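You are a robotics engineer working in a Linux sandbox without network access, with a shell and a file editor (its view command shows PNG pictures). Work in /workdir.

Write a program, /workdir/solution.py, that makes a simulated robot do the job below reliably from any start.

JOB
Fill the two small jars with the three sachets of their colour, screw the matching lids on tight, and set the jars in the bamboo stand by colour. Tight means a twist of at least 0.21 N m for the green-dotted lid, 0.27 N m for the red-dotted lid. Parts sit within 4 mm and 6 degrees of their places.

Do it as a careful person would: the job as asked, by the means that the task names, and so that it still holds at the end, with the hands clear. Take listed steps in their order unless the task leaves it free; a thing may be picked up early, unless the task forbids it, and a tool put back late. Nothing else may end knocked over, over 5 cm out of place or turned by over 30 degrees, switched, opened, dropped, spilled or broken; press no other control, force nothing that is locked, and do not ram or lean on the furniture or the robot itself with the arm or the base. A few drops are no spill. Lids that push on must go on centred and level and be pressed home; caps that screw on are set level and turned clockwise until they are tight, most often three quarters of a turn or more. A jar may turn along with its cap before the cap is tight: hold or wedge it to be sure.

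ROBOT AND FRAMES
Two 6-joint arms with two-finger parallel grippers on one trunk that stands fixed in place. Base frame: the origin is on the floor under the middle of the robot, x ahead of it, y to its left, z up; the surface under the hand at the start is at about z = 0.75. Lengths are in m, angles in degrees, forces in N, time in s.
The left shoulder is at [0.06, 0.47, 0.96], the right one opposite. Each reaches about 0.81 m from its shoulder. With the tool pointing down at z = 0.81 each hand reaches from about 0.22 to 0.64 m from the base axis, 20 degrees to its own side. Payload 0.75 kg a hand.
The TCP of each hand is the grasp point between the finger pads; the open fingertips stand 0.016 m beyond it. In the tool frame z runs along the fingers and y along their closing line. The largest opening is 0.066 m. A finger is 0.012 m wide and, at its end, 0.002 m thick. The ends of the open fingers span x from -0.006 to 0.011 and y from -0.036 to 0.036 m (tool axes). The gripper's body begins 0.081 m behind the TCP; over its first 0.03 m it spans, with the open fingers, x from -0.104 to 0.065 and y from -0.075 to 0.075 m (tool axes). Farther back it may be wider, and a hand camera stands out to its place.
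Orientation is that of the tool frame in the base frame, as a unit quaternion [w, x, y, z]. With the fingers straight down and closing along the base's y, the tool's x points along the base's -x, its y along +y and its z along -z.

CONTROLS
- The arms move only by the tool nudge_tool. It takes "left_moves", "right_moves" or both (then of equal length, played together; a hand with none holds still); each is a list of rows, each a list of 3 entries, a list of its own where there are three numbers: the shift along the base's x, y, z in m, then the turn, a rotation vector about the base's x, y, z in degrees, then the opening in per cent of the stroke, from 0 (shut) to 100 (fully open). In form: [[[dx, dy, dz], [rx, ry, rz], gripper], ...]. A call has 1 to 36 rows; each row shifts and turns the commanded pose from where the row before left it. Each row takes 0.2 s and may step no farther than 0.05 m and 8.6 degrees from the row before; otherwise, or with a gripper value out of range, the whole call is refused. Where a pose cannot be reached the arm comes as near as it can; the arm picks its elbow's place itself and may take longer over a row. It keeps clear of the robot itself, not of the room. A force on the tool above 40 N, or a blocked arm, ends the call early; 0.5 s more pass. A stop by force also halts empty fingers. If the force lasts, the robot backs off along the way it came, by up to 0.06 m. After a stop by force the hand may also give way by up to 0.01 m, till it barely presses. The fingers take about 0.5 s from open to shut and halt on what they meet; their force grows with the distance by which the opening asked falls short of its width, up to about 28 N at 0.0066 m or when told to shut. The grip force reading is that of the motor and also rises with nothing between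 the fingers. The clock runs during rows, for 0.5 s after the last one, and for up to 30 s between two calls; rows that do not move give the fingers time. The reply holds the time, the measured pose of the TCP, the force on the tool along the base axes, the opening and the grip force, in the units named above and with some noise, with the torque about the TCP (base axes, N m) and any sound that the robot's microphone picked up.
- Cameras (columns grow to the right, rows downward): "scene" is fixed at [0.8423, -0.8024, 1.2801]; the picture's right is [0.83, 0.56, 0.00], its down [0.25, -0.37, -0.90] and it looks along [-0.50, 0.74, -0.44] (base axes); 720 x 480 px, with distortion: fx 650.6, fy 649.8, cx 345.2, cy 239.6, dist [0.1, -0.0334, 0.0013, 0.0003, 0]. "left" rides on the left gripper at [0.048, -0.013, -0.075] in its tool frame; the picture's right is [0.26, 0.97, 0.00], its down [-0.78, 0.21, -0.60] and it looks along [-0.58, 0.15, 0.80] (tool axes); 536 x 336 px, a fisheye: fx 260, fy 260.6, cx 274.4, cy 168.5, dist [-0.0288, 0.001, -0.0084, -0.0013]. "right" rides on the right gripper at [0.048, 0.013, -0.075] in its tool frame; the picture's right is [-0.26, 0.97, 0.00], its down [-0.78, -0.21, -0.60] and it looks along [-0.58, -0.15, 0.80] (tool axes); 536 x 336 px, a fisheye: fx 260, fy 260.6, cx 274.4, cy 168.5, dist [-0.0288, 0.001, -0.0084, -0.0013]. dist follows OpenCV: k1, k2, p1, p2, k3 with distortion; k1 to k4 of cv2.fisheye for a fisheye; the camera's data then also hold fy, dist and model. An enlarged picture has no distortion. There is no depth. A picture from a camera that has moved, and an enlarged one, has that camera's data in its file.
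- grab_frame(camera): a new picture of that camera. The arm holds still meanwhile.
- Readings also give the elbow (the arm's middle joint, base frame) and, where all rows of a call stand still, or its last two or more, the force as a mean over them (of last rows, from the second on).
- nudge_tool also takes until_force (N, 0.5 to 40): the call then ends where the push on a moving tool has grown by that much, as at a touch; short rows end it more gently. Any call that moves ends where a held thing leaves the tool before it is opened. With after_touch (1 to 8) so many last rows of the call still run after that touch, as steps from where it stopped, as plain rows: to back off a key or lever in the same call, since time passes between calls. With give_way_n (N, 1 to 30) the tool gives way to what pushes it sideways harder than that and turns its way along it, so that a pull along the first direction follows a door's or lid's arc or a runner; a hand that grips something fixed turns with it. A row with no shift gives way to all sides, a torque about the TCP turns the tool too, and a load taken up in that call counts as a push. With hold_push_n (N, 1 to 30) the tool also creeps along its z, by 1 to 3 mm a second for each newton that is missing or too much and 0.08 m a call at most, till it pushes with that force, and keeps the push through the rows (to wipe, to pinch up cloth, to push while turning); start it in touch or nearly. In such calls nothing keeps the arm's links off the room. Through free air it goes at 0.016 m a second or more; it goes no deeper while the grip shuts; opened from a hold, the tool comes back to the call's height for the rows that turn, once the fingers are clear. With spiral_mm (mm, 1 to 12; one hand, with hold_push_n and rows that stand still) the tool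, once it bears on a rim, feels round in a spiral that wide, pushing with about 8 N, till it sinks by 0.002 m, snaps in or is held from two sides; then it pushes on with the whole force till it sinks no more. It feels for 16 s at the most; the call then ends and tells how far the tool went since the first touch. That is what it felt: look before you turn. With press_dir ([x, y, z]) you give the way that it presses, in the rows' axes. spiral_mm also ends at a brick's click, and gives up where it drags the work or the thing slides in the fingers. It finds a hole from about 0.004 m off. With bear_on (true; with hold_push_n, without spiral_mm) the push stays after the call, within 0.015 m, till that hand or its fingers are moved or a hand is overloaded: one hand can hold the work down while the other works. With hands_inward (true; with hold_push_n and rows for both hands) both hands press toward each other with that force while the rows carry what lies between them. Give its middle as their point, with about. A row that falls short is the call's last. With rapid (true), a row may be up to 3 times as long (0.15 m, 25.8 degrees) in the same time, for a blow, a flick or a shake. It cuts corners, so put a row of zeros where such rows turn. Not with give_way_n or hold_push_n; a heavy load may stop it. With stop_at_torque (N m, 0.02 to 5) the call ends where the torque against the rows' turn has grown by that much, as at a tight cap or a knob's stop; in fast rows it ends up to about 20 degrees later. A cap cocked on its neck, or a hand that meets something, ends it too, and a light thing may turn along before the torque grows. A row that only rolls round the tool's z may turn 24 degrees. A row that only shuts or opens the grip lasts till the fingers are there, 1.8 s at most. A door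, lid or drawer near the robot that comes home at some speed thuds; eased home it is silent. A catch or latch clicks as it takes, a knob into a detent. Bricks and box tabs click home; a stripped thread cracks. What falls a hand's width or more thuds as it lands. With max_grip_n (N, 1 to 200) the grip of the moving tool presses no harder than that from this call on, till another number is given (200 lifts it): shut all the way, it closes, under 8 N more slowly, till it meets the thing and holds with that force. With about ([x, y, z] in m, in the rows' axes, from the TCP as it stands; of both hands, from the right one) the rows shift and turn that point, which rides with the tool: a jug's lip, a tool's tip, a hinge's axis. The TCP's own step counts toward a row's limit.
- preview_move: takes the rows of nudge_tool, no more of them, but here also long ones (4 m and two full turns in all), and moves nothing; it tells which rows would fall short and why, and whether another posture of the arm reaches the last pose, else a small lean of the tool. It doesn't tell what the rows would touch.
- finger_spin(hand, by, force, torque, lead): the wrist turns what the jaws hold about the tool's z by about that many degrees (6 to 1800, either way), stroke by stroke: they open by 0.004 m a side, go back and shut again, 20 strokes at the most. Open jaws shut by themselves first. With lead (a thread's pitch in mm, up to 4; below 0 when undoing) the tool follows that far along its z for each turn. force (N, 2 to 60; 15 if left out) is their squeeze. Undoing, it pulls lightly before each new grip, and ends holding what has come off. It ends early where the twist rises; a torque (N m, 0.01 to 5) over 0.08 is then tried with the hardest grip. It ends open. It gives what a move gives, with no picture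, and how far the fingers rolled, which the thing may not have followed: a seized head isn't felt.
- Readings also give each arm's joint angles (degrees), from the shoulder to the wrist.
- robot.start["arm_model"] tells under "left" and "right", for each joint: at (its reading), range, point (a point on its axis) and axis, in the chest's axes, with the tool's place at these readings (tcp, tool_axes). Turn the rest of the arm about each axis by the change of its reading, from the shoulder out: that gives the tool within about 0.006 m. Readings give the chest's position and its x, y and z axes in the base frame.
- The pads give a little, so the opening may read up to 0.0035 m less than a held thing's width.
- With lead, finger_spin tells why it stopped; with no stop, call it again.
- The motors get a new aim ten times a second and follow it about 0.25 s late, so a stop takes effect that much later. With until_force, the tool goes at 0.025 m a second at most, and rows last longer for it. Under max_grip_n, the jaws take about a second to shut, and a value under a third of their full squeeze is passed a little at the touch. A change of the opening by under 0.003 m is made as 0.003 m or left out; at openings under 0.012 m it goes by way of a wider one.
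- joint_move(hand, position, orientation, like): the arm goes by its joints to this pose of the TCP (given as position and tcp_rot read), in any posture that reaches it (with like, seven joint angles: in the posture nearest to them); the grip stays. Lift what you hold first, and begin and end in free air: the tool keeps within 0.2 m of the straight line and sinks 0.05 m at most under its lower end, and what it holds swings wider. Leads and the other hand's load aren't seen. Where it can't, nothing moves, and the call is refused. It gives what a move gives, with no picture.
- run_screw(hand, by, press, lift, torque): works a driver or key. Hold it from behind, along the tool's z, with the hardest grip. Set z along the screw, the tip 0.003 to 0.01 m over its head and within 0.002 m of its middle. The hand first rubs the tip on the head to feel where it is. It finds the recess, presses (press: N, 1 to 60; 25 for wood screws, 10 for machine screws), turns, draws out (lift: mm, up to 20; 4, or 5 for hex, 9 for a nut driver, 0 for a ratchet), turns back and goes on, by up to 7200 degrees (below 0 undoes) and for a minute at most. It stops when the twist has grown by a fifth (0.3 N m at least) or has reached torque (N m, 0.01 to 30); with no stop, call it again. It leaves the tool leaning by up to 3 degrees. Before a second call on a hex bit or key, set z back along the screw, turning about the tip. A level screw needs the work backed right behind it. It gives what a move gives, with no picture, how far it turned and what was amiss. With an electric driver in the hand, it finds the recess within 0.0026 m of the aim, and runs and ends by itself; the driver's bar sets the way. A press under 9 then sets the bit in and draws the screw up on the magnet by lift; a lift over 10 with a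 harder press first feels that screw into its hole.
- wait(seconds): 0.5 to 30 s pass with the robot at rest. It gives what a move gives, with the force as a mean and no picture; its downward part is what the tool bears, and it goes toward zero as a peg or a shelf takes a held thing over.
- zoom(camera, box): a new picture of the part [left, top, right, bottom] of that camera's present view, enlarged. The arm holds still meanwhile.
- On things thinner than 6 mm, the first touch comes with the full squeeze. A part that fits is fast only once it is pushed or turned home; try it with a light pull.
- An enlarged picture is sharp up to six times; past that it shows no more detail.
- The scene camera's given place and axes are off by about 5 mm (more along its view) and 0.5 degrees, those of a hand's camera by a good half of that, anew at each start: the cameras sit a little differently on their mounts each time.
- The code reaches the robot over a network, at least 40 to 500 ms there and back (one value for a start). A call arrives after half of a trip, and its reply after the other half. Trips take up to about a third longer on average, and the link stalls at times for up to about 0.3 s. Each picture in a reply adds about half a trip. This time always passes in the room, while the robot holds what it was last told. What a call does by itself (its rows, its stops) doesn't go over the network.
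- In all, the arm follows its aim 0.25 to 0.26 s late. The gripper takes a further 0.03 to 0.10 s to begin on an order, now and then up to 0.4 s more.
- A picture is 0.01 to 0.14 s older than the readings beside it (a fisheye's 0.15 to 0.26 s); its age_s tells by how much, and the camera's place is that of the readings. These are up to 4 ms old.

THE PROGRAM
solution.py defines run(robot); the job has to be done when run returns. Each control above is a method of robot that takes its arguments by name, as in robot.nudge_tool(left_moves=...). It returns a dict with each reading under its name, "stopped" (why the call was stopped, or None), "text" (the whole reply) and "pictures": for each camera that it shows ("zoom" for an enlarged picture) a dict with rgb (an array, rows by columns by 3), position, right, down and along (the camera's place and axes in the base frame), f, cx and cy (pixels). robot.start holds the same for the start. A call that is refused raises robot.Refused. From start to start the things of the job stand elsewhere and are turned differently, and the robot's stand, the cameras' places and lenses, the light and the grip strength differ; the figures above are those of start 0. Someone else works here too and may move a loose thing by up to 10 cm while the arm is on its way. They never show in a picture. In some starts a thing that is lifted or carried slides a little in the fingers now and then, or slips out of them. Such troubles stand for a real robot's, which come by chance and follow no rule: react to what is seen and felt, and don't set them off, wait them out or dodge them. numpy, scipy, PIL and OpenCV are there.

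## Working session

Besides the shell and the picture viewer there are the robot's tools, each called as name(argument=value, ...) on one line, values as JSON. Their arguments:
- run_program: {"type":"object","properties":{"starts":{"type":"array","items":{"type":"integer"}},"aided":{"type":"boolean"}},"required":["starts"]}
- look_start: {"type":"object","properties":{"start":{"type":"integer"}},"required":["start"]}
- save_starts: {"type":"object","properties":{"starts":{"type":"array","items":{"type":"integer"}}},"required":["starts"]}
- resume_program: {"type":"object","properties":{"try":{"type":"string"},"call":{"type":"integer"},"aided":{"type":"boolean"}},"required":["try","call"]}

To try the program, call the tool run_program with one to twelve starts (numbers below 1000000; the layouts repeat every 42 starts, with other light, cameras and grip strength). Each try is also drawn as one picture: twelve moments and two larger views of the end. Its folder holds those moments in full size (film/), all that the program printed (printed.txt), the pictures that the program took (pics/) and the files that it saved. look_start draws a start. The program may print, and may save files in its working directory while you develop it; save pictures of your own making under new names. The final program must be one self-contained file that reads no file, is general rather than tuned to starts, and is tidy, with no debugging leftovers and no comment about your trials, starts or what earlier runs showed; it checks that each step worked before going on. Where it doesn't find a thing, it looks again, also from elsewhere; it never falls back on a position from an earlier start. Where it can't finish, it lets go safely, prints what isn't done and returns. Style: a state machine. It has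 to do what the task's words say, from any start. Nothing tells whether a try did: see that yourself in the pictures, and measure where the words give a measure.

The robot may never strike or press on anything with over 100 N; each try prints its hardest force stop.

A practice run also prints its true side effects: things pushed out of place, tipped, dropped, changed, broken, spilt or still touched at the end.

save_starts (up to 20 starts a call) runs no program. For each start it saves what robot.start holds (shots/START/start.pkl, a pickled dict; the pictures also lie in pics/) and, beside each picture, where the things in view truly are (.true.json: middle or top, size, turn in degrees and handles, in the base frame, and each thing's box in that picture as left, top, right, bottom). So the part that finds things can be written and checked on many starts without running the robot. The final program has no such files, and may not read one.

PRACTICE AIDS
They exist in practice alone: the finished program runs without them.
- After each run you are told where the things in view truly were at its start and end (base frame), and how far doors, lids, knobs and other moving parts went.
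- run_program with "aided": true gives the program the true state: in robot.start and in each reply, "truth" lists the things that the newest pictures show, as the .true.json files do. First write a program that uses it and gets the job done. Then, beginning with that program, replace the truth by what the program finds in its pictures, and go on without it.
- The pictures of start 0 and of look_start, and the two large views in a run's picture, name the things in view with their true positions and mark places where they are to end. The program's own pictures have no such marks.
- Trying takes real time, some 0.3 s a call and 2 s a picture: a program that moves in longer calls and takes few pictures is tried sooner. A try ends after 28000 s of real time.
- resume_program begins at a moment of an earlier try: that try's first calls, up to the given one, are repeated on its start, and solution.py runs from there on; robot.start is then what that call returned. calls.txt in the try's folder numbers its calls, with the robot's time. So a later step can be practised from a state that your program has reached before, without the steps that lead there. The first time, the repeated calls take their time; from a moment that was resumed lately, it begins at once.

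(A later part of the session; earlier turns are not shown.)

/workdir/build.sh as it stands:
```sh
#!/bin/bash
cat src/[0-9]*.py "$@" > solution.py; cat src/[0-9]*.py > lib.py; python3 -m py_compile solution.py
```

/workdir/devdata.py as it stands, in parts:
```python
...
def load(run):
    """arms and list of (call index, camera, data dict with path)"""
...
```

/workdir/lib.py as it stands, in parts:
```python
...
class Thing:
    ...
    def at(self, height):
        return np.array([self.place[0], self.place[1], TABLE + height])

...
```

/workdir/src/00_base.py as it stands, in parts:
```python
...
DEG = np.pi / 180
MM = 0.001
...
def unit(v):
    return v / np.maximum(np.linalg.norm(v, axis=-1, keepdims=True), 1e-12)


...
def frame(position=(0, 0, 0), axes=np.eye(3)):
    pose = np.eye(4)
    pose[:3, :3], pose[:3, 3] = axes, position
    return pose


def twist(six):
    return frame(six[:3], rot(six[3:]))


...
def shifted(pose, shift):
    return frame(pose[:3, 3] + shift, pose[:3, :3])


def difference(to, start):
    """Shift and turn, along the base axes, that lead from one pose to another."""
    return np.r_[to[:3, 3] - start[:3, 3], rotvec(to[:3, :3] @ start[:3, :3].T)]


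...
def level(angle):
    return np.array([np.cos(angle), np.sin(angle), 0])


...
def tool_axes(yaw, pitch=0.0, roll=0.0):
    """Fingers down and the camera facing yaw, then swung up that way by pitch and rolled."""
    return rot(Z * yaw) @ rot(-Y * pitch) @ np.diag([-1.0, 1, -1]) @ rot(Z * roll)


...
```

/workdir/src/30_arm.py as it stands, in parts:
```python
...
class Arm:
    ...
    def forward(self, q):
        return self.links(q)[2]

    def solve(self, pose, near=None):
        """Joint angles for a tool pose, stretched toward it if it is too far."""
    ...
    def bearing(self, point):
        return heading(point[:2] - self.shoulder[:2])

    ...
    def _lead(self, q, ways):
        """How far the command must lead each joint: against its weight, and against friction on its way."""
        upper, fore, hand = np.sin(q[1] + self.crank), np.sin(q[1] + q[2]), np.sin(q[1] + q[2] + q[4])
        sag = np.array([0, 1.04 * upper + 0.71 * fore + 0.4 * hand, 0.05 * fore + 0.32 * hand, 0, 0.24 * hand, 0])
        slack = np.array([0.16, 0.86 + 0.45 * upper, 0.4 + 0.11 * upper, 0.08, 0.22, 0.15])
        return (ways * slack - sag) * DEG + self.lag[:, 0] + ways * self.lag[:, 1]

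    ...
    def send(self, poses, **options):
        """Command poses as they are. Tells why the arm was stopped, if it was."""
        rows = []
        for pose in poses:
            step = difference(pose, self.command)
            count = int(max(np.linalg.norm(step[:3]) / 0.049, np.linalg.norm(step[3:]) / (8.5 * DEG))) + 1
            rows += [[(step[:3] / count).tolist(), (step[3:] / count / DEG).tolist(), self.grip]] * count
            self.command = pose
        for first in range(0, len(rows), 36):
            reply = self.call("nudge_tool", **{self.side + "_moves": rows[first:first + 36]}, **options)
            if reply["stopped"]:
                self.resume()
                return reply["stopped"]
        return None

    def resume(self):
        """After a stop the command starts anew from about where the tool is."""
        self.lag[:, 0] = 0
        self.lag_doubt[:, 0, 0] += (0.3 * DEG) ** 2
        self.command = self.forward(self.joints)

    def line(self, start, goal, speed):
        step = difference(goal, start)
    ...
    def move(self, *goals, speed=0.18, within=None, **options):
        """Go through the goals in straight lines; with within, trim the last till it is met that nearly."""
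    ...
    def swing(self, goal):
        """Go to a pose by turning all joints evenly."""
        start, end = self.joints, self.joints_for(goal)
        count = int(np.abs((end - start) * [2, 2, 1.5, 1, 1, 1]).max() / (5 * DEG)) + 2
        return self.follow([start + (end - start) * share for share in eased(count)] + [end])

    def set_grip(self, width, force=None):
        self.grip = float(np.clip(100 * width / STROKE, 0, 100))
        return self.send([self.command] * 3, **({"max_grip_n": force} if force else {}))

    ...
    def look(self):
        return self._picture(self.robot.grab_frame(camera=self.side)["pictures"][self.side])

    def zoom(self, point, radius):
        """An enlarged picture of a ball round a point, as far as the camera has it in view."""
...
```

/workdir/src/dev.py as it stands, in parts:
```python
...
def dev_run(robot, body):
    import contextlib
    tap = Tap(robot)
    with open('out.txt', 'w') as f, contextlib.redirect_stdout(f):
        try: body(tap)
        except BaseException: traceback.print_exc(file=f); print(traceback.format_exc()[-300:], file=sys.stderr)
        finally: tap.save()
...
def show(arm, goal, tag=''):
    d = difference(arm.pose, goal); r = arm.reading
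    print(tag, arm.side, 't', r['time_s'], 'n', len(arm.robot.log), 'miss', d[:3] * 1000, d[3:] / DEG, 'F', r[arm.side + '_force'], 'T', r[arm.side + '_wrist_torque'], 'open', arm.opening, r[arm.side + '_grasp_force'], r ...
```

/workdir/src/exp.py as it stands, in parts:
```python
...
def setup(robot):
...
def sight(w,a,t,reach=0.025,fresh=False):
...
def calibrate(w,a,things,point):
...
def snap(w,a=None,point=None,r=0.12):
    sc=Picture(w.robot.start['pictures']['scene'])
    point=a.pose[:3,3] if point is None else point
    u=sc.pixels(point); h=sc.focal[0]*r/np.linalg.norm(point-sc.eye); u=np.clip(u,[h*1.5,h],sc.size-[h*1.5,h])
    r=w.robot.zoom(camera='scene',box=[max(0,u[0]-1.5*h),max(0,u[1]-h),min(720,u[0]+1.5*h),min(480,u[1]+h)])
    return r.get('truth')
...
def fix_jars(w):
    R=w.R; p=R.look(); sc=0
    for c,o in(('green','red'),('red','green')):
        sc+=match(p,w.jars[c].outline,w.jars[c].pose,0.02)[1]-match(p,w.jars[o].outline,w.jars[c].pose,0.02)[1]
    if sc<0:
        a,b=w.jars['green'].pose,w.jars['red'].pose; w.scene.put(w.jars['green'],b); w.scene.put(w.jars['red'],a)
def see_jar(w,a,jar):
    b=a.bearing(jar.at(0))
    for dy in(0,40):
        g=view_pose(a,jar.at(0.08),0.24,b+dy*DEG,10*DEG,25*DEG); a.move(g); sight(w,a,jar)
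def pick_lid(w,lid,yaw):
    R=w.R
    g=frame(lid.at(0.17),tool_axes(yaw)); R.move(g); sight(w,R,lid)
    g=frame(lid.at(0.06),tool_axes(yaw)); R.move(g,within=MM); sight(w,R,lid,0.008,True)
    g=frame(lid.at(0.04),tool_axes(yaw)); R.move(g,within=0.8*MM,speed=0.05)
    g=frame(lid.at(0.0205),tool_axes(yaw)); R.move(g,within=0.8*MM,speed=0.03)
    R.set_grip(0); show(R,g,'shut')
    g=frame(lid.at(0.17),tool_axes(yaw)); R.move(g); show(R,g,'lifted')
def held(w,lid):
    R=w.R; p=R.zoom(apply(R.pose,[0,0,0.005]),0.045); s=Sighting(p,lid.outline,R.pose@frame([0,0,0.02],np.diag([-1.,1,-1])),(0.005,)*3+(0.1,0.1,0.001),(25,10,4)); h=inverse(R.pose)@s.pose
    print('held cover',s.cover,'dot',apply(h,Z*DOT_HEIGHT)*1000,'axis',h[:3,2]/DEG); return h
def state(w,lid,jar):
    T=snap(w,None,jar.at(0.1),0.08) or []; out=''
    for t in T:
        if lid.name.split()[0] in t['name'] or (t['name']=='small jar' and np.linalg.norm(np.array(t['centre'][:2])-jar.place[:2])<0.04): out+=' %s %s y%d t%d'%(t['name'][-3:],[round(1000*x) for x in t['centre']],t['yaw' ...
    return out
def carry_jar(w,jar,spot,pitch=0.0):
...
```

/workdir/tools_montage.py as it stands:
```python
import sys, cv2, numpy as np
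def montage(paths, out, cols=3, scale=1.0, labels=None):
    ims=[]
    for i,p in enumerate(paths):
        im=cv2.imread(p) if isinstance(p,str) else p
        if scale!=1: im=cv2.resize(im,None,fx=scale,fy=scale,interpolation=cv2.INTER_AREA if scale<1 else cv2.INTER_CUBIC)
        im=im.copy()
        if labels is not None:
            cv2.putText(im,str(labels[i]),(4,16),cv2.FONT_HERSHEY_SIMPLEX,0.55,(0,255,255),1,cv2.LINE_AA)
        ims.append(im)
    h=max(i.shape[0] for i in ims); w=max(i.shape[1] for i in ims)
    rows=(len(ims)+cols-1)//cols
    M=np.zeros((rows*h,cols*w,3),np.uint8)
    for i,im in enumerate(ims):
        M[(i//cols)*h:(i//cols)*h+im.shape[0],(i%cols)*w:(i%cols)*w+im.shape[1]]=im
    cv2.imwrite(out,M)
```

View /workdir/tmp/a.png

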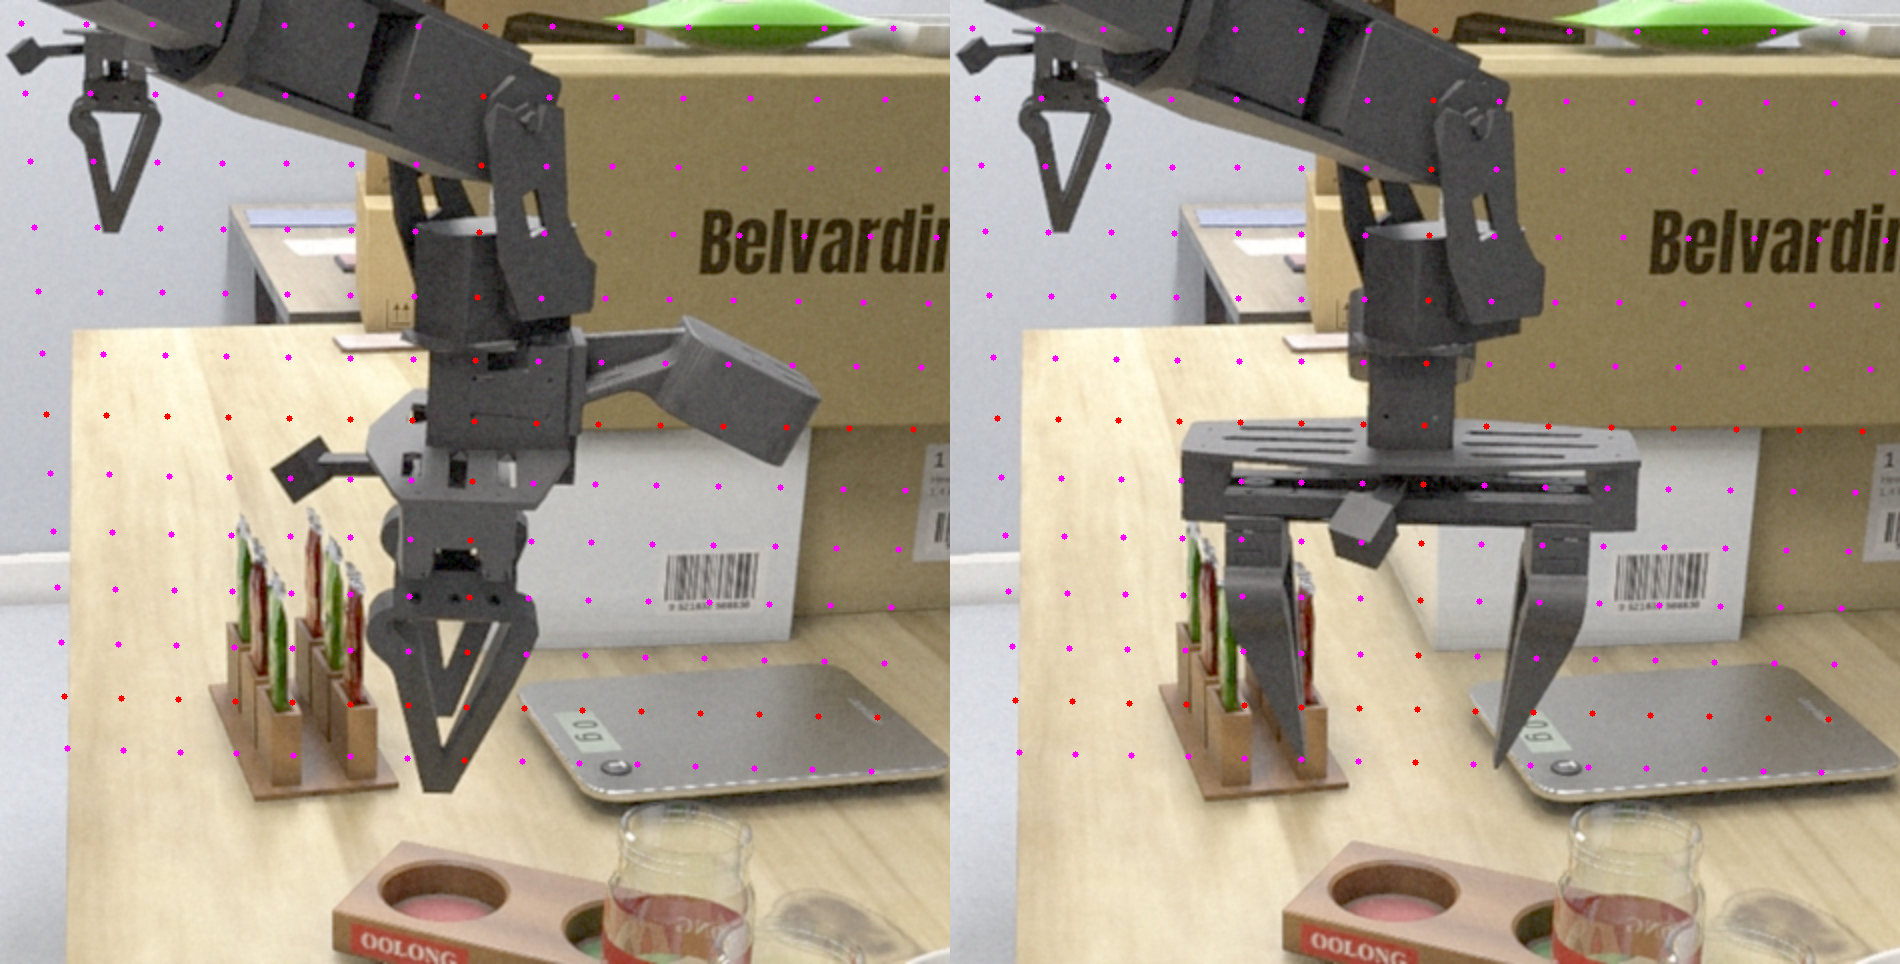

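```bash
cd /workdir
python3 - <<'EOF'
s=open('/workdir/src/30_arm.py').read()
s=s.replace('''                self.resume()
                return reply["stopped"]
''','''                self.resume()
                return reply["stopped"]
            short = [value for name, value in reply.items() if "out of reach" in name]
            if short:
                self.resume(self._lead(self.joints, self.ways))
                return short[0]
''')
s=s.replace("    def resume(self):","    def resume(self, lead=0.0):")
s=s.replace("""        self.command = self.forward(self.joints)

    def line""","""        self.command = self.forward(self.joints + lead)

    def line""")
open('/workdir/src/30_arm.py','w').write(s)
EOF
cat >> src/exp.py <<'EOF'
def preview(a,poses):
    rows=[]; c=a.command
    for p in poses:
        d=difference(p,c); rows.append([d[:3].tolist(),(d[3:]/DEG).tolist(),a.grip]); c=p
    return a.robot.preview_move(**{a.side+'_moves':rows})
EOF
cat > body.py <<'EOF'
def body(robot):
    w=setup(robot); R=w.R; L=w.L
    L.move(frame((0.3,0.3,1.05),tool_axes(0)))
    mid=(w.lids['red'].at(0)+w.lids['green'].at(0))/2
    calibrate(w,R,[*w.lids.values(),w.stand],mid); fix_jars(w)
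    c='red'; lid,jar=w.lids[c],w.jars[c]
    R.move(frame((0.3,-0.35,1.02),tool_axes(0)))
    calibrate(w,L,[w.stand],np.array([0.36,0.0,0.76]))
    L.move(frame((0.3,0.25,1.05),tool_axes(0)))
    see_jar(w,R,jar)
    spot=(0.36,-0.08); carry_jar(w,jar,spot); see_jar(w,R,jar)
    R.move(frame((0.3,-0.35,1.0),tool_axes(0)))
    yaw=-70*DEG; ax=tool_axes(yaw,85*DEG)
    g=frame(jar.at(0.22)-level(yaw)*0.03,ax); L.swing(g); show(L,g,'swung')
    first=True
    for x,y in((0.30,-0.05),(0.36,-0.08),(0.42,-0.08),(0.33,-0.18)):
        for yw in(-40,-55,-70,-85):
            a=tool_axes(yw*DEG,85*DEG); zs=np.arange(0.90,0.80,-0.005)
            r=preview(L,[frame((x,y,0.95),a)]+[frame((x,y,z),a) for z in zs])
            if first: print(r['text'][:900]); first=False
            import re
            m=re.search(r'row (\d+)',r['text']); print('keep',x,y,yw,'wrist',np.array([x,y,0])-a[:,2]*0.2,zs[int(m.group(1))-2] if m else None, r['text'][m.start():m.start()+90] if m else '')
    g=frame(jar.at(0.17)-level(yaw)*0.03,ax); L.move(g,within=MM); show(L,g); L.look(); sight(w,L,jar)
    g=frame(jar.at(0.12)-level(yaw)*0.03,ax); L.move(g,within=MM); show(L,g); L.look(); sight(w,L,jar,0.01)
    g=frame(jar.at(0.09)-level(yaw)*0.03,ax); print(L.move(g,within=MM,speed=0.04)); show(L,g); L.look(); sight(w,L,jar,0.01)
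    g=frame(jar.at(0.09)-level(yaw)*0.006,ax); print(L.move(g,within=MM,speed=0.04)); show(L,g); L.look(); print(state(w,lid,jar))
    L.set_grip(0); show(L,g,'hold'); print(state(w,lid,jar)); L.look()
    see_jar(w,R,jar)
    pick_lid(w,lid,R.bearing(lid.at(0))+0*DEG); held(w,lid)
    yaw=R.bearing(jar.at(0))+100*DEG
    g=frame(jar.at(0.17),tool_axes(yaw)); print(R.move(shifted(g,Z*0.03),g,within=MM)); show(R,g); h=held(w,lid); snap(w,R,r=0.2); L.look()
    g=frame(jar.at(0.160),tool_axes(yaw)); print(R.move(g,within=0.7*MM,speed=0.03)); show(R,g)
    g=frame(jar.at(0.1445),tool_axes(yaw)); print(R.move(g,speed=0.02,learn=False)); show(R,g); print(state(w,lid,jar)); L.look()
    for i in range(30):
        st=R.send([R.command@twist([0,0,0.00008,0,0,(20 if i<4 else 5)*DEG])]); r=R.reading
        print(i,'roll %.1f lag %.1f'%(R.joints[5]/DEG,(R.solve(R.command,R.joints)[5]-R.joints[5])/DEG),'TR',r['right_wrist_torque'][2],'TL',r['left_wrist_torque'][2],'Fz',r['right_force'][2],R.opening,state(w,lid,jar),[(k,r[k]) for k in r if k not in robot.start and 'allow' not in k],st or '')
        if st: break
    L.look(); R.look()
def run(robot): dev_run(robot,body)
EOF
./build.sh src/dev.py src/exp.py body.py
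```

```text
(no output)
```

run_program(starts=[2], aided=true)

```text
start 2: the program ran to its end; ended at 220 s after 196 calls; force stops 0; side effects: tj jar red is still touched; tj jar red/cap is still touched; picture: runs/010_start2/film.png
truly, at the start (base frame, m): bamboo jar stand middle [0.472, -0.125, 0.762], turned 147.0 degrees; small jar middle [0.501, -0.362, 0.817], turned 7.0 degrees; slim tea sachet middle [0.362, 0.201, 0.816], turned -85.0 degrees; slim tea sachet middle [0.371, 0.09, 0.816], turned -85.0 degrees; slim tea sachet middle [0.41, 0.149, 0.816], turned -85.0 degrees; small jar middle [0.495, -0.266, 0.817], turned 0.0 degrees; slim tea sachet middle [0.367, 0.146, 0.816], turned -85.0 degrees; slim tea sachet middle [0.406, 0.205, 0.816], turned -85.0 degrees; slim tea sachet middle [0.415, 0.094, 0.816], turned -85.0 degrees; green-dotted lid middle [0.345, -0.265, 0.758], turned -90.0 degrees; red-dotted lid middle [0.337, -0.35, 0.758], turned -96.0 degrees; sachet rack middle [0.389, 0.147, 0.775], turned -85.0 degrees; kitchen scale tare button middle [0.557, 0.04, 0.769], slid to -0.0 (shut 0.0, open 0.002); kitchen scale middle [0.64, 0.1, 0.759], turned -87.0 degrees
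truly, at the end (base frame, m): bamboo jar stand middle [0.472, -0.125, 0.762], turned 147.0 degrees; small jar middle [0.501, -0.362, 0.817], turned 7.0 degrees; slim tea sachet middle [0.371, 0.09, 0.816], turned -85.0 degrees; small jar middle [0.362, -0.076, 0.817], turned 28.0 degrees; slim tea sachet middle [0.367, 0.146, 0.816], turned -85.0 degrees; slim tea sachet middle [0.406, 0.205, 0.816], turned -85.0 degrees; slim tea sachet middle [0.415, 0.094, 0.816], turned -85.0 degrees; green-dotted lid middle [0.345, -0.265, 0.758], turned -90.0 degrees; red-dotted lid middle [0.362, -0.076, 0.881], turned -177.0 degrees; sachet rack middle [0.389, 0.147, 0.775], turned -85.0 degrees; kitchen scale tare button middle [0.557, 0.04, 0.769], slid to -0.0 (shut 0.0, open 0.002); kitchen scale middle [0.64, 0.1, 0.759], turned -87.0 degrees; cereal bowl middle [0.63, -0.33, 0.784], turned -90.0 degrees
truly, parts that move: kitchen scale tare button slides from 0 (shut) to 2 (open) mm: -0 at the start, -0 to -0 on the way, -0 at the end
```

```bash
cd /workdir && sed -n '/^swung/,$p' runs/010_start2/out.txt | cut -c1-200
```

```text
swung left t 104.1 n 64 miss [ 3.2  -0.14  4.53] [-0.33 -0.32  0.13] F [2.4, -2.7, 4.9] T [0.26, 0.16, 0.14] open 0.066 0.0 
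left hand would fall short: row 14, 15, 16, 17, 18, 19, 20, 21 (row 14: the arm would meet the robot's body; short by 0.003 m and 0.0 degrees; no clear posture reaches the last pose from here; it does
keep 0.3 -0.05 -40 wrist [0.15 0.08 0.02] 0.84 row 14, 15, 16, 17, 18, 19, 20, 21 (row 14: the arm would meet the robot's body; short by 
keep 0.3 -0.05 -55 wrist [0.19 0.11 0.02] 0.83 row 16, 17, 18, 19, 20, 21 (row 16: the arm would meet the robot's body; short by 0.007 m 
keep 0.3 -0.05 -70 wrist [0.23 0.14 0.02] None 
keep 0.3 -0.05 -85 wrist [0.28 0.15 0.02] None 
keep 0.36 -0.08 -40 wrist [0.21 0.05 0.02] None 
keep 0.36 -0.08 -55 wrist [0.25 0.08 0.02] None 
keep 0.36 -0.08 -70 wrist [0.29 0.11 0.02] None 
keep 0.36 -0.08 -85 wrist [0.34 0.12 0.02] None 
keep 0.42 -0.08 -40 wrist [0.27 0.05 0.02] None 
keep 0.42 -0.08 -55 wrist [0.31 0.08 0.02] None 
keep 0.42 -0.08 -70 wrist [0.35 0.11 0.02] None 
keep 0.42 -0.08 -85 wrist [0.4  0.12 0.02] None 
keep 0.33 -0.18 -40 wrist [ 0.18 -0.05  0.02] 0.84 row 14, 15, 16, 17, 18, 19, 20, 21 (row 14: the arm would meet the robot's body; short by 
keep 0.33 -0.18 -55 wrist [ 0.22 -0.02  0.02] None 
keep 0.33 -0.18 -70 wrist [0.26 0.01 0.02] None 
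keep 0.33 -0.18 -85 wrist [0.31 0.02 0.02] None 
 left t 111.2 n 82 miss [ 0.64  0.56 -0.05] [ 0.02 -0.04  0.13] F [0.0, -2.6, 3.7] T [0.13, 0.06, 0.11] open 0.066 0.1 
 left t 117.8 n 88 miss [-0.67  0.01  0.18] [0.1  0.03 0.02] F [6.0, -9.4, -8.7] T [0.28, 0.07, -0.07] open 0.066 0.0 
  sight left red jar cover 0.50 False odd -1.0 moved [0. 0.] at [361.2  -78.49]
None
 left t 120.6 n 91 miss [-0.08 -0.35 -0.03] [-0.25 -0.09 -0.09] F [-4.5, 7.0, 6.5] T [0.32, 0.12, 0.01] open 0.066 0.1 
  sight left red jar cover 0.69 True odd 2.9 moved [-0.85  1.22] at [360.35 -77.27]
None
 left t 124.4 n 95 miss [ 0.45 -0.01  0.55] [ 0.    0.25 -0.05] F [-6.9, 7.5, 7.1] T [0.31, 0.11, 0.1] open 0.066 0.1 
 jar [362, -75, 817] y24 t0 lid [337, -350, 758] y-96 t0
hold left t 126.8 n 98 miss [ 0.59 -0.42  0.97] [-0.27  0.14 -0.22] F [-5.9, 8.8, 4.6] T [-0.2, -0.06, 0.05] open 0.0567 25.5 
 jar [362, -75, 817] y24 t0 lid [337, -350, 758] y-96 t0
  sight right red jar cover 0.57 False odd -1.0 moved [0. 0.] at [360.35 -77.27]
  sight right red jar cover 0.78 True odd 1.7 moved [-0.33 -0.15] at [360.02 -77.41]
  sight right red lid cover 1.00 True odd 1.4 moved [0.1  0.27] at [ 337.24 -350.31]
  sight right red lid cover 1.00 True odd 1.1 moved [ 0.79 -0.08] at [ 338.03 -350.39]
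shut right t 149.3 n 114 miss [-0.25 -0.32  0.69] [-0.23 -0.22 -0.  ] F [4.1, 1.2, -1.0] T [0.14, -0.21, -0.08] open 0.0586 26.1 
lifted right t 151.4 n 115 miss [-2.09 -0.47 -1.6 ] [-0.21 -0.07 -0.09] F [-0.3, 0.5, -9.0] T [0.07, -0.36, -0.01] open 0.0586 26.0 
held cover 0.9861111111111112 dot [-0.43  0.03  4.34] axis [ -0.41   0.04 -57.29]
None
 right t 164.2 n 122 miss [-0.45  0.   -1.07] [-0.21  0.04  0.06] F [0.3, -0.3, 2.3] T [-0.28, 0.23, 0.01] open 0.0586 25.4 
held cover 1.0 dot [-0.98  0.65  4.79] axis [  0.06   0.49 -57.29]
None
 right t 172.8 n 131 miss [-0.4   0.25 -0.9 ] [-0.07  0.14  0.14] F [10.7, 12.7, -0.4] T [-0.32, 0.12, 0.05] open 0.0586 25.9 
None
 right t 174.8 n 132 miss [0.03 0.46 7.24] [ 0.52 -0.45 -0.35] F [-0.5, -0.5, 10.7] T [-0.3, 0.06, -0.02] open 0.0586 26.3 
 jar [363, -76, 817] y25 t1 lid [361, -75, 889] y33 t6
0 roll -79.9 lag 0.6 TR -0.03 TL 0.01 Fz 2.5 0.0592  jar [363, -75, 817] y28 t1 lid [362, -76, 884] y13 t1 [] 
1 roll -60.0 lag 0.7 TR 0.08 TL -0.11 Fz 7.7 0.0583  jar [363, -75, 817] y28 t1 lid [362, -76, 883] y-7 t1 [] 
2 roll -39.9 lag 0.6 TR 0.07 TL -0.12 Fz 10.4 0.0583  jar [363, -75, 817] y28 t0 lid [362, -76, 883] y-27 t1 [] 
3 roll -20.1 lag 0.8 TR 0.12 TL -0.04 Fz 5.5 0.0583  jar [362, -75, 817] y28 t0 lid [362, -76, 883] y-47 t0 [] 
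4 roll -14.9 lag 0.6 TR 0.12 TL -0.08 Fz 8.2 0.0583  jar [362, -75, 817] y28 t0 lid [362, -76, 883] y-52 t0 [] 
5 roll -9.9 lag 0.6 TR 0.1 TL -0.05 Fz 6.0 0.0583  jar [362, -75, 817] y28 t0 lid [362, -76, 883] y-57 t0 [] 
6 roll -4.6 lag 0.3 TR 0.1 TL -0.04 Fz 7.8 0.0583  jar [362, -75, 817] y28 t0 lid [362, -76, 883] y-62 t0 [] 
7 roll 0.6 lag 0.2 TR 0.1 TL -0.05 Fz 7.5 0.0583  jar [362, -75, 817] y28 t0 lid [362, -76, 883] y-67 t0 [] 
8 roll 5.4 lag 0.3 TR 0.11 TL -0.03 Fz 7.0 0.0583  jar [362, -75, 817] y28 t0 lid [362, -76, 882] y-72 t0 [] 
9 roll 10.4 lag 0.3 TR 0.09 TL -0.03 Fz 6.9 0.0583  jar [362, -75, 817] y28 t0 lid [362, -76, 882] y-77 t0 [] 
10 roll 15.5 lag 0.2 TR 0.04 TL -0.04 Fz 6.7 0.0583  jar [362, -75, 817] y28 t0 lid [362, -76, 882] y-82 t0 [] 
11 roll 20.5 lag 0.2 TR 0.06 TL -0.06 Fz 5.3 0.0583  jar [362, -75, 817] y28 t0 lid [362, -76, 882] y-87 t0 [] 
12 roll 25.4 lag 0.3 TR 0.07 TL -0.11 Fz 6.9 0.0583  jar [362, -75, 817] y28 t0 lid [362, -76, 882] y-92 t0 [] 
13 roll 30.3 lag 0.4 TR 0.08 TL -0.09 Fz 9.2 0.0583  jar [362, -75, 817] y28 t0 lid [362, -76, 882] y-97 t0 [] 
14 roll 35.0 lag 0.7 TR 0.12 TL -0.07 Fz 6.1 0.0583  jar [362, -75, 817] y28 t0 lid [362, -76, 882] y-102 t0 [] 
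15 roll 40.3 lag 0.4 TR 0.04 TL -0.11 Fz 9.3 0.0583  jar [362, -75, 817] y28 t0 lid [362, -76, 882] y-107 t0 [] 
16 roll 45.2 lag 0.5 TR 0.03 TL -0.09 Fz 5.2 0.0583  jar [362, -75, 817] y28 t0 lid [362, -76, 882] y-112 t0 [] 
17 roll 50.0 lag 0.8 TR 0.06 TL -0.03 Fz 4.2 0.0583  jar [362, -75, 817] y28 t0 lid [362, -76, 882] y-117 t0 [] 
18 roll 55.1 lag 0.6 TR 0.08 TL -0.06 Fz 3.2 0.0583  jar [362, -75, 817] y28 t0 lid [362, -76, 882] y-122 t0 [] 
19 roll 60.4 lag 0.3 TR 0.05 TL -0.07 Fz 5.2 0.0583  jar [362, -76, 817] y28 t0 lid [362, -76, 882] y-127 t0 [] 
20 roll 64.8 lag 0.9 TR 0.11 TL -0.05 Fz 1.6 0.0583  jar [362, -76, 817] y28 t0 lid [362, -76, 882] y-131 t0 [] 
21 roll 70.0 lag 0.8 TR 0.08 TL -0.09 Fz 5.7 0.0583  jar [362, -76, 817] y28 t0 lid [362, -76, 882] y-137 t0 [] 
22 roll 75.3 lag 0.4 TR 0.04 TL -0.05 Fz 5.3 0.0583  jar [362, -76, 817] y28 t0 lid [362, -76, 882] y-142 t0 [] 
23 roll 80.2 lag 0.5 TR 0.06 TL -0.06 Fz 5.2 0.0583  jar [362, -76, 817] y28 t0 lid [362, -76, 882] y-147 t0 [] 
24 roll 85.4 lag 0.3 TR 0.07 TL -0.1 Fz 6.7 0.0583  jar [362, -76, 817] y28 t0 lid [362, -76, 882] y-152 t0 [] 
25 roll 89.9 lag 0.8 TR 0.12 TL -0.05 Fz 5.5 0.0583  jar [362, -76, 817] y28 t0 lid [362, -76, 881] y-156 t0 [] 
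26 roll 95.1 lag 0.6 TR 0.12 TL -0.1 Fz 13.1 0.0583  jar [362, -76, 817] y28 t0 lid [362, -76, 881] y-162 t0 [] 
27 roll 100.1 lag 0.6 TR 0.12 TL -0.02 Fz 9.3 0.0583  jar [362, -76, 817] y28 t0 lid [362, -76, 881] y-167 t0 [] 
28 roll 104.9 lag 0.9 TR 0.11 TL -0.02 Fz 8.6 0.0583  jar [362, -76, 817] y28 t0 lid [362, -76, 881] y-172 t0 [] 
29 roll 110.2 lag 0.5 TR 0.07 TL -0.08 Fz 9.6 0.0583  jar [362, -76, 817] y28 t0 lid [362, -76, 881] y-177 t0 [] 
```

```bash
cd /workdir
tail -5 runs/010_start2/calls.txt; cat > body.py <<'EOF'
def body(robot):
    print([k for k in robot.start])
    def st():
        T=robot.zoom(camera='scene',box=[200,200,500,400])['truth']; out=''
        for t in T:
            if ('lid' in t['name'] or t['name']=='small jar') and np.linalg.norm(np.array(t['centre'][:2])-[.362,-.076])<0.04: out+=' %s %s y%d t%d'%(t['name'][-3:],[round(1000*x) for x in t['centre']],t['yaw'],t['tilt'])
        return out
    def pr(i,r): print(i,'roll',r['right_joint angles'][-1],'TR',r['right_wrist_torque'][2],'TL',r['left_wrist_torque'][2],'Fz',r['right_force'][2],r['right_opening'],r['right_position'][2],st(),[(k,r[k]) for k in r if k not in robot.start and 'allow' not in k and 'mean' not in k],r['stopped'] or '')
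    O=[0,0,0]
    pr('back',robot.nudge_tool(right_moves=[[O,O,100]]*3+[[O,[0,0,20],100]]*13)); pr('shut',robot.nudge_tool(right_moves=[[O,O,0]]*3))
    hi=0
    for i in range(45):
        step=4 if hi else 10
        r=robot.nudge_tool(right_moves=[[[0,0,-0.00001*step],[0,0,-step],0]]); pr(i,r)
        hi+=r['right_wrist_torque'][2]>0.17
        if r['stopped'] or r['right_joint angles'][-1]>160 or hi>14: break
def run(robot): dev_run(robot,body)
EOF
./build.sh src/dev.py src/exp.py body.py
```

```text
192 218.0 s zoom
193 219.1 s nudge_tool
194 219.4 s zoom
195 219.8 s grab_frame
196 220.2 s grab_frame
```

resume_program(try="010_start2", call=193, aided=true)

```text
start 2: the program ran to its end; ended at 249 s after 36 calls; force stops 0; side effects: tj jar red is still touched; tj jar red/cap is still touched; picture: runs/011_start2/film.png
truly, at the start (base frame, m): bamboo jar stand middle [0.472, -0.125, 0.762], turned 147.0 degrees; small jar middle [0.501, -0.362, 0.817], turned 7.0 degrees; slim tea sachet middle [0.362, 0.201, 0.816], turned -85.0 degrees; slim tea sachet middle [0.371, 0.09, 0.816], turned -85.0 degrees; slim tea sachet middle [0.41, 0.149, 0.816], turned -85.0 degrees; small jar middle [0.495, -0.266, 0.817], turned 0.0 degrees; slim tea sachet middle [0.367, 0.146, 0.816], turned -85.0 degrees; slim tea sachet middle [0.406, 0.205, 0.816], turned -85.0 degrees; slim tea sachet middle [0.415, 0.094, 0.816], turned -85.0 degrees; green-dotted lid middle [0.345, -0.265, 0.758], turned -90.0 degrees; red-dotted lid middle [0.337, -0.35, 0.758], turned -96.0 degrees; sachet rack middle [0.389, 0.147, 0.775], turned -85.0 degrees; kitchen scale tare button middle [0.557, 0.04, 0.769], slid to -0.0 (shut 0.0, open 0.002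); kitchen scale middle [0.64, 0.1, 0.759], turned -87.0 degrees
truly, at the end (base frame, m): bamboo jar stand middle [0.472, -0.125, 0.762], turned 147.0 degrees; small jar middle [0.501, -0.362, 0.817], turned 7.0 degrees; slim tea sachet middle [0.362, 0.201, 0.816], turned -85.0 degrees; slim tea sachet middle [0.371, 0.09, 0.816], turned -85.0 degrees; slim tea sachet middle [0.41, 0.149, 0.816], turned -85.0 degrees; small jar middle [0.361, -0.079, 0.825], turned 25.0 degrees; slim tea sachet middle [0.367, 0.146, 0.816], turned -85.0 degrees; slim tea sachet middle [0.406, 0.205, 0.816], turned -85.0 degrees; slim tea sachet middle [0.415, 0.094, 0.816], turned -85.0 degrees; green-dotted lid middle [0.345, -0.265, 0.758], turned -90.0 degrees; red-dotted lid middle [0.362, -0.082, 0.888], turned 97.0 degrees; sachet rack middle [0.389, 0.147, 0.775], turned -85.0 degrees; kitchen scale tare button middle [0.557, 0.04, 0.769], slid to -0.0 (shut 0.0, open 0.002); kitchen scale middle [0.64, 0.1, 0.759], turned -87.0 degrees; cereal bowl middle [0.63, -0.33, 0.784], turned -90.0 degrees
truly, parts that move: kitchen scale tare button slides from 0 (shut) to 2 (open) mm: -0 at the start, -0 to -0 on the way, -0 at the end
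```

```bash
cd /workdir && ls runs | tail -1; cat runs/011*/out.txt | cut -c1-200
```

```text
011_start2
['stopped', 'text', 'time_s', 'left_position', 'left_tcp_rot', 'left_force', 'left_wrist_torque', 'left_opening', 'left_grasp_force', 'left_joint angles', 'left_elbow', 'right_position', 'right_tcp_ro
back roll -147.1 TR 0.01 TL -0.08 Fz -1.6 0.066 0.8713  jar [362, -76, 817] y28 t0 lid [362, -76, 881] y-171 t0 [] 
shut roll -147.3 TR -0.08 TL 0.02 Fz -0.5 0.057 0.8715  jar [362, -76, 817] y28 t0 lid [362, -76, 881] y-171 t0 [] 
0 roll -139.5 TR 0.64 TL -0.45 Fz -1.7 0.0564 0.8715  jar [363, -75, 817] y28 t0 lid [363, -75, 881] y173 t0 [] 
1 roll -136.1 TR 0.8 TL -0.65 Fz 0.7 0.0564 0.8719  jar [363, -75, 817] y27 t0 lid [363, -75, 882] y170 t0 [] 
2 roll -131.4 TR 0.75 TL -0.71 Fz -0.2 0.0564 0.8721  jar [363, -75, 818] y27 t0 lid [363, -75, 882] y163 t0 [] 
3 roll -125.5 TR 0.18 TL -0.18 Fz -5.0 0.0555 0.8723  jar [364, -74, 818] y27 t1 lid [365, -75, 882] y150 t1 [] 
4 roll -122.0 TR 0.34 TL -0.26 Fz 0.0 0.0552 0.8724  jar [365, -74, 818] y27 t1 lid [365, -75, 882] y144 t1 [] 
5 roll -116.5 TR 0.12 TL -0.18 Fz 0.6 0.0527 0.8741  jar [366, -74, 819] y27 t1 lid [367, -74, 882] y132 t1 [] 
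6 roll -114.3 TR 0.53 TL -0.3 Fz -1.9 0.0521 0.8743  jar [366, -74, 819] y27 t1 lid [367, -74, 882] y129 t1 [] 
7 roll -110.3 TR 0.47 TL -0.24 Fz -0.8 0.0512 0.8745  jar [366, -74, 819] y27 t1 lid [366, -74, 883] y128 t1 [] 
8 roll -106.4 TR 0.52 TL -0.31 Fz -8.9 0.0508 0.876  jar [365, -75, 820] y27 t1 lid [366, -75, 884] y126 t1 [] 
9 roll -102.7 TR 0.73 TL -0.42 Fz -9.9 0.0508 0.877  jar [364, -76, 821] y27 t1 lid [365, -76, 885] y122 t1 [] 
10 roll -98.6 TR 0.71 TL -0.59 Fz -5.4 0.0508 0.8775  jar [364, -77, 822] y25 t0 lid [365, -77, 885] y119 t0 [] 
11 roll -93.2 TR 0.3 TL -0.17 Fz -5.6 0.0508 0.8779  jar [363, -77, 822] y25 t1 lid [364, -79, 885] y113 t1 [] 
12 roll -89.2 TR 0.19 TL -0.11 Fz -9.4 0.0508 0.8792  jar [363, -78, 823] y25 t2 lid [364, -80, 887] y109 t2 [] 
13 roll -85.0 TR 0.29 TL -0.33 Fz -8.0 0.0508 0.8797  jar [362, -78, 824] y25 t3 lid [364, -81, 887] y105 t3 [] 
14 roll -82.1 TR 0.57 TL -0.36 Fz -10.1 0.0508 0.8805  jar [361, -79, 825] y25 t3 lid [363, -82, 888] y102 t3 [] 
15 roll -77.7 TR 0.52 TL -0.42 Fz -9.5 0.0505 0.8808  jar [361, -79, 825] y25 t3 lid [362, -82, 888] y97 t3 [] 
```

```bash
cd /workdir && python3 - <<'EOF'
import pickle
log=pickle.load(open('runs/010_start2/log.pkl','rb'))
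for i in list(range(128,140))+list(range(140,194,8))+[192]:
    n,k,r=log[i]
    if 'right_position' in r: print(i+1,r['right_position'],r['right_tcp_rot'],r['right_joint angles'],k['right_moves'][0], len(k['right_moves']))
log=pickle.load(open('runs/011_start2/log.pkl','rb'))
for n,k,r in log:
    if 'sound' in r['text'] or 'crack' in r['text']: print(r['text'][-200:])
EOF
python3 -c "
from tools_montage import montage
import glob
f=sorted(glob.glob('runs/010_start2/pics/*.png'))
g=sorted(glob.glob('runs/011_start2/pics/*zoom.png'))
f=f[-38:-30]+f[-3:]+g[:1]
montage(f,'tmp/a.png',4,0.7,[x[-14:] for x in f])"
```

```text
129 [0.3615, -0.0786, 0.9083] [-0.005, 0.967, -0.255, -0.022] [51.4, 31.1, 0.0, 74.0, 2.6, 75.4, -99.8] [[-0.00031951820981007684, -0.0009312546287583573, 0.014785439750213403], [1.354943182024147, -1.2033152202385362, 0.2302068203748841], 0.0] 2
130 [0.3603, -0.0785, 0.9078] [-0.005, 0.966, -0.256, -0.024] [51.4, 31.1, 0.0, 74.2, 2.8, 75.3, -99.8] [[-0.0009127821797572655, -0.0002029172070096008, 6.652554553476797e-05], [0.0607531312566414, 0.18133512392234757, -0.2908430518634477], 0.0] 2
131 [0.3602, -0.0786, 0.9079] [-0.005, 0.966, -0.256, -0.024] [51.4, 31.0, 0.0, 74.3, 2.8, 75.3, -99.8] [[0.00017067012841837093, -0.0003228726467134069, 0.00040336062688006713], [-0.03468817936756426, -0.0947289865863688, -0.010375702150798855], 0.0] 2
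132 [0.3607, -0.0785, 0.9005] [-0.011, 0.965, -0.261, -0.02] [51.5, 31.0, 0.0, 75.7, 2.7, 73.1, -99.2] [[-0.0008788947621278242, -0.0011298657627511893, -0.020581719164682433], [-1.6836831202467792, 1.3324615364570571, -0.015351533128632655], 0.0] 6
135 [0.3615, -0.0784, 0.8965] [-0.006, 0.908, -0.419, -0.022] [51.3, 31.4, 0.0, 75.8, 2.7, 72.7, -79.9] [[-9.470448945984403e-07, 7.966205525141342e-07, -2.663793559520844e-05], [-0.23676122364836055, 0.19915513812880853, -6.659483898800108], 0.0] 3
137 [0.3616, -0.0789, 0.8948] [-0.001, 0.821, -0.571, -0.024] [51.3, 31.6, 0.0, 76.0, 2.7, 72.5, -59.9] [[-9.470448945984403e-07, 7.966205525141342e-07, -2.663793559520844e-05], [-0.23676122364836047, 0.19915513812880856, -6.659483898800107], 0.0] 3
139 [0.3617, -0.0788, 0.8945] [0.002, 0.709, -0.705, -0.023] [51.3, 31.6, 0.0, 76.0, 2.7, 72.5, -39.9] [[-9.470448945984403e-07, 7.966205525141342e-07, -2.663793559520844e-05], [-0.23676122364836055, 0.1991551381288086, -6.659483898800108], 0.0] 3
141 [0.3617, -0.0788, 0.8943] [-0.006, -0.577, 0.816, 0.022] [51.3, 31.6, 0.0, 75.9, 2.7, 72.5, -20.0] [[-9.470448945984403e-07, 7.966205525141342e-07, -2.663793559520844e-05], [-0.23676122364836047, 0.19915513812880853, -6.659483898800106], 0.0] 3
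149 [0.3614, -0.0787, 0.8939] [-0.01, -0.423, 0.906, 0.019] [51.4, 31.6, 0.0, 76.0, 2.6, 72.5, 0.4] [[-2.841134683795321e-06, 2.3898616575424025e-06, -7.991380678562532e-05], [-0.17757091773627037, 0.14936635359660655, -4.994612924100083], 0.0] 1
157 [0.3613, -0.0787, 0.8936] [-0.013, -0.26, 0.965, 0.016] [51.4, 31.6, 0.0, 76.0, 2.5, 72.4, 20.4] [[-2.841134683795321e-06, 2.3898616575424025e-06, -7.991380678562532e-05], [-0.17757091773627026, 0.14936635359660633, -4.99461292410008], 0.0] 1
165 [0.3616, -0.0789, 0.8934] [-0.015, -0.09, 0.996, 0.014] [51.4, 31.6, 0.0, 76.1, 2.5, 72.3, 40.2] [[-2.841134683795321e-06, 2.3898616575424025e-06, -7.991380678562532e-05], [-0.17757091773627054, 0.14936635359660635, -4.994612924100081], 0.0] 1
173 [0.3616, -0.0789, 0.8931] [-0.017, 0.085, 0.996, 0.011] [51.4, 31.7, 0.0, 76.1, 2.5, 72.4, 60.3] [[-2.841134683795321e-06, 2.3898616575424025e-06, -7.991380678562532e-05], [-0.17757091773627043, 0.1493663535966065, -4.99461292410008], 0.0] 1
181 [0.3614, -0.0789, 0.893] [-0.019, 0.255, 0.967, 0.008] [51.4, 31.7, 0.0, 76.0, 2.5, 72.4, 80.1] [[-2.841134683795321e-06, 2.3898616575424025e-06, -7.991380678562532e-05], [-0.17757091773627054, 0.1493663535966063, -4.994612924100082], 0.0] 1
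189 [0.3614, -0.079, 0.8927] [-0.02, 0.418, 0.908, 0.004] [51.4, 31.7, 0.0, 76.1, 2.5, 72.3, 100.0] [[-2.841134683795321e-06, 2.3898616575424025e-06, -7.991380678562532e-05], [-0.17757091773627057, 0.14936635359660624, -4.994612924100077], 0.0] 1
193 [0.3614, -0.079, 0.8926] [-0.021, 0.497, 0.868, 0.002] [51.4, 31.7, 0.0, 76.1, 2.5, 72.3, 110.2] [[-2.841134683795321e-06, 2.3898616575424025e-06, -7.991380678562532e-05], [-0.17757091773627026, 0.14936635359660647, -4.99461292410008], 0.0] 1
```

View /workdir/tmp/a.png

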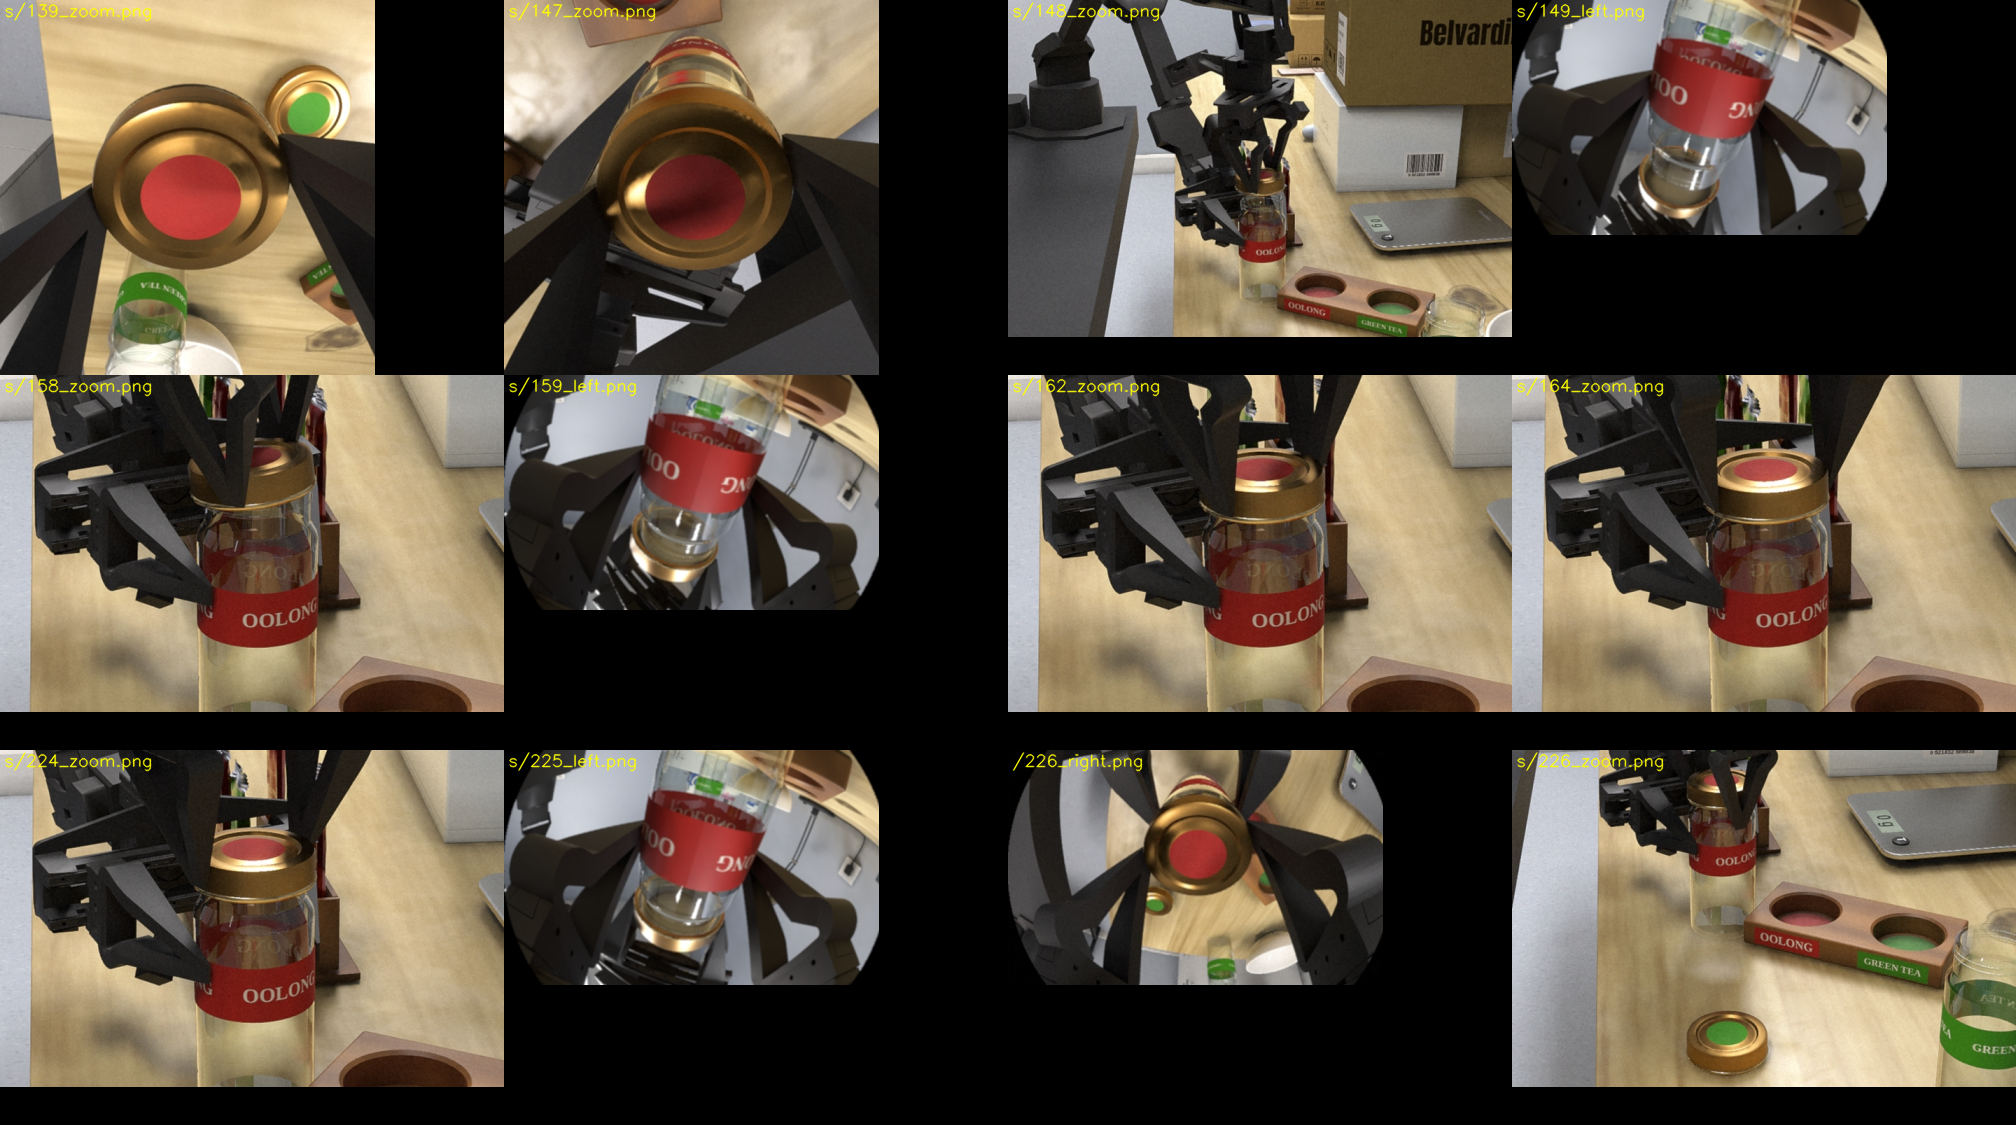

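```bash
cd /workdir && python3 - <<'EOF'
s=open('body.py').read()
s=s.replace("[[O,[0,0,20],100]]*13","[[O,(-20*A).tolist(),100]]*13").replace("[0,0,-step],0]","(step*A).tolist(),0]").replace("O=[0,0,0]","O=[0,0,0]; A=unit(np.array([-0.17757091773627026, 0.14936635359660647, -4.99461292410008]))").replace("hi>14","hi>20")
open('body.py','w').write(s)
EOF
./build.sh src/dev.py src/exp.py body.py
```

```text
(no output)
```

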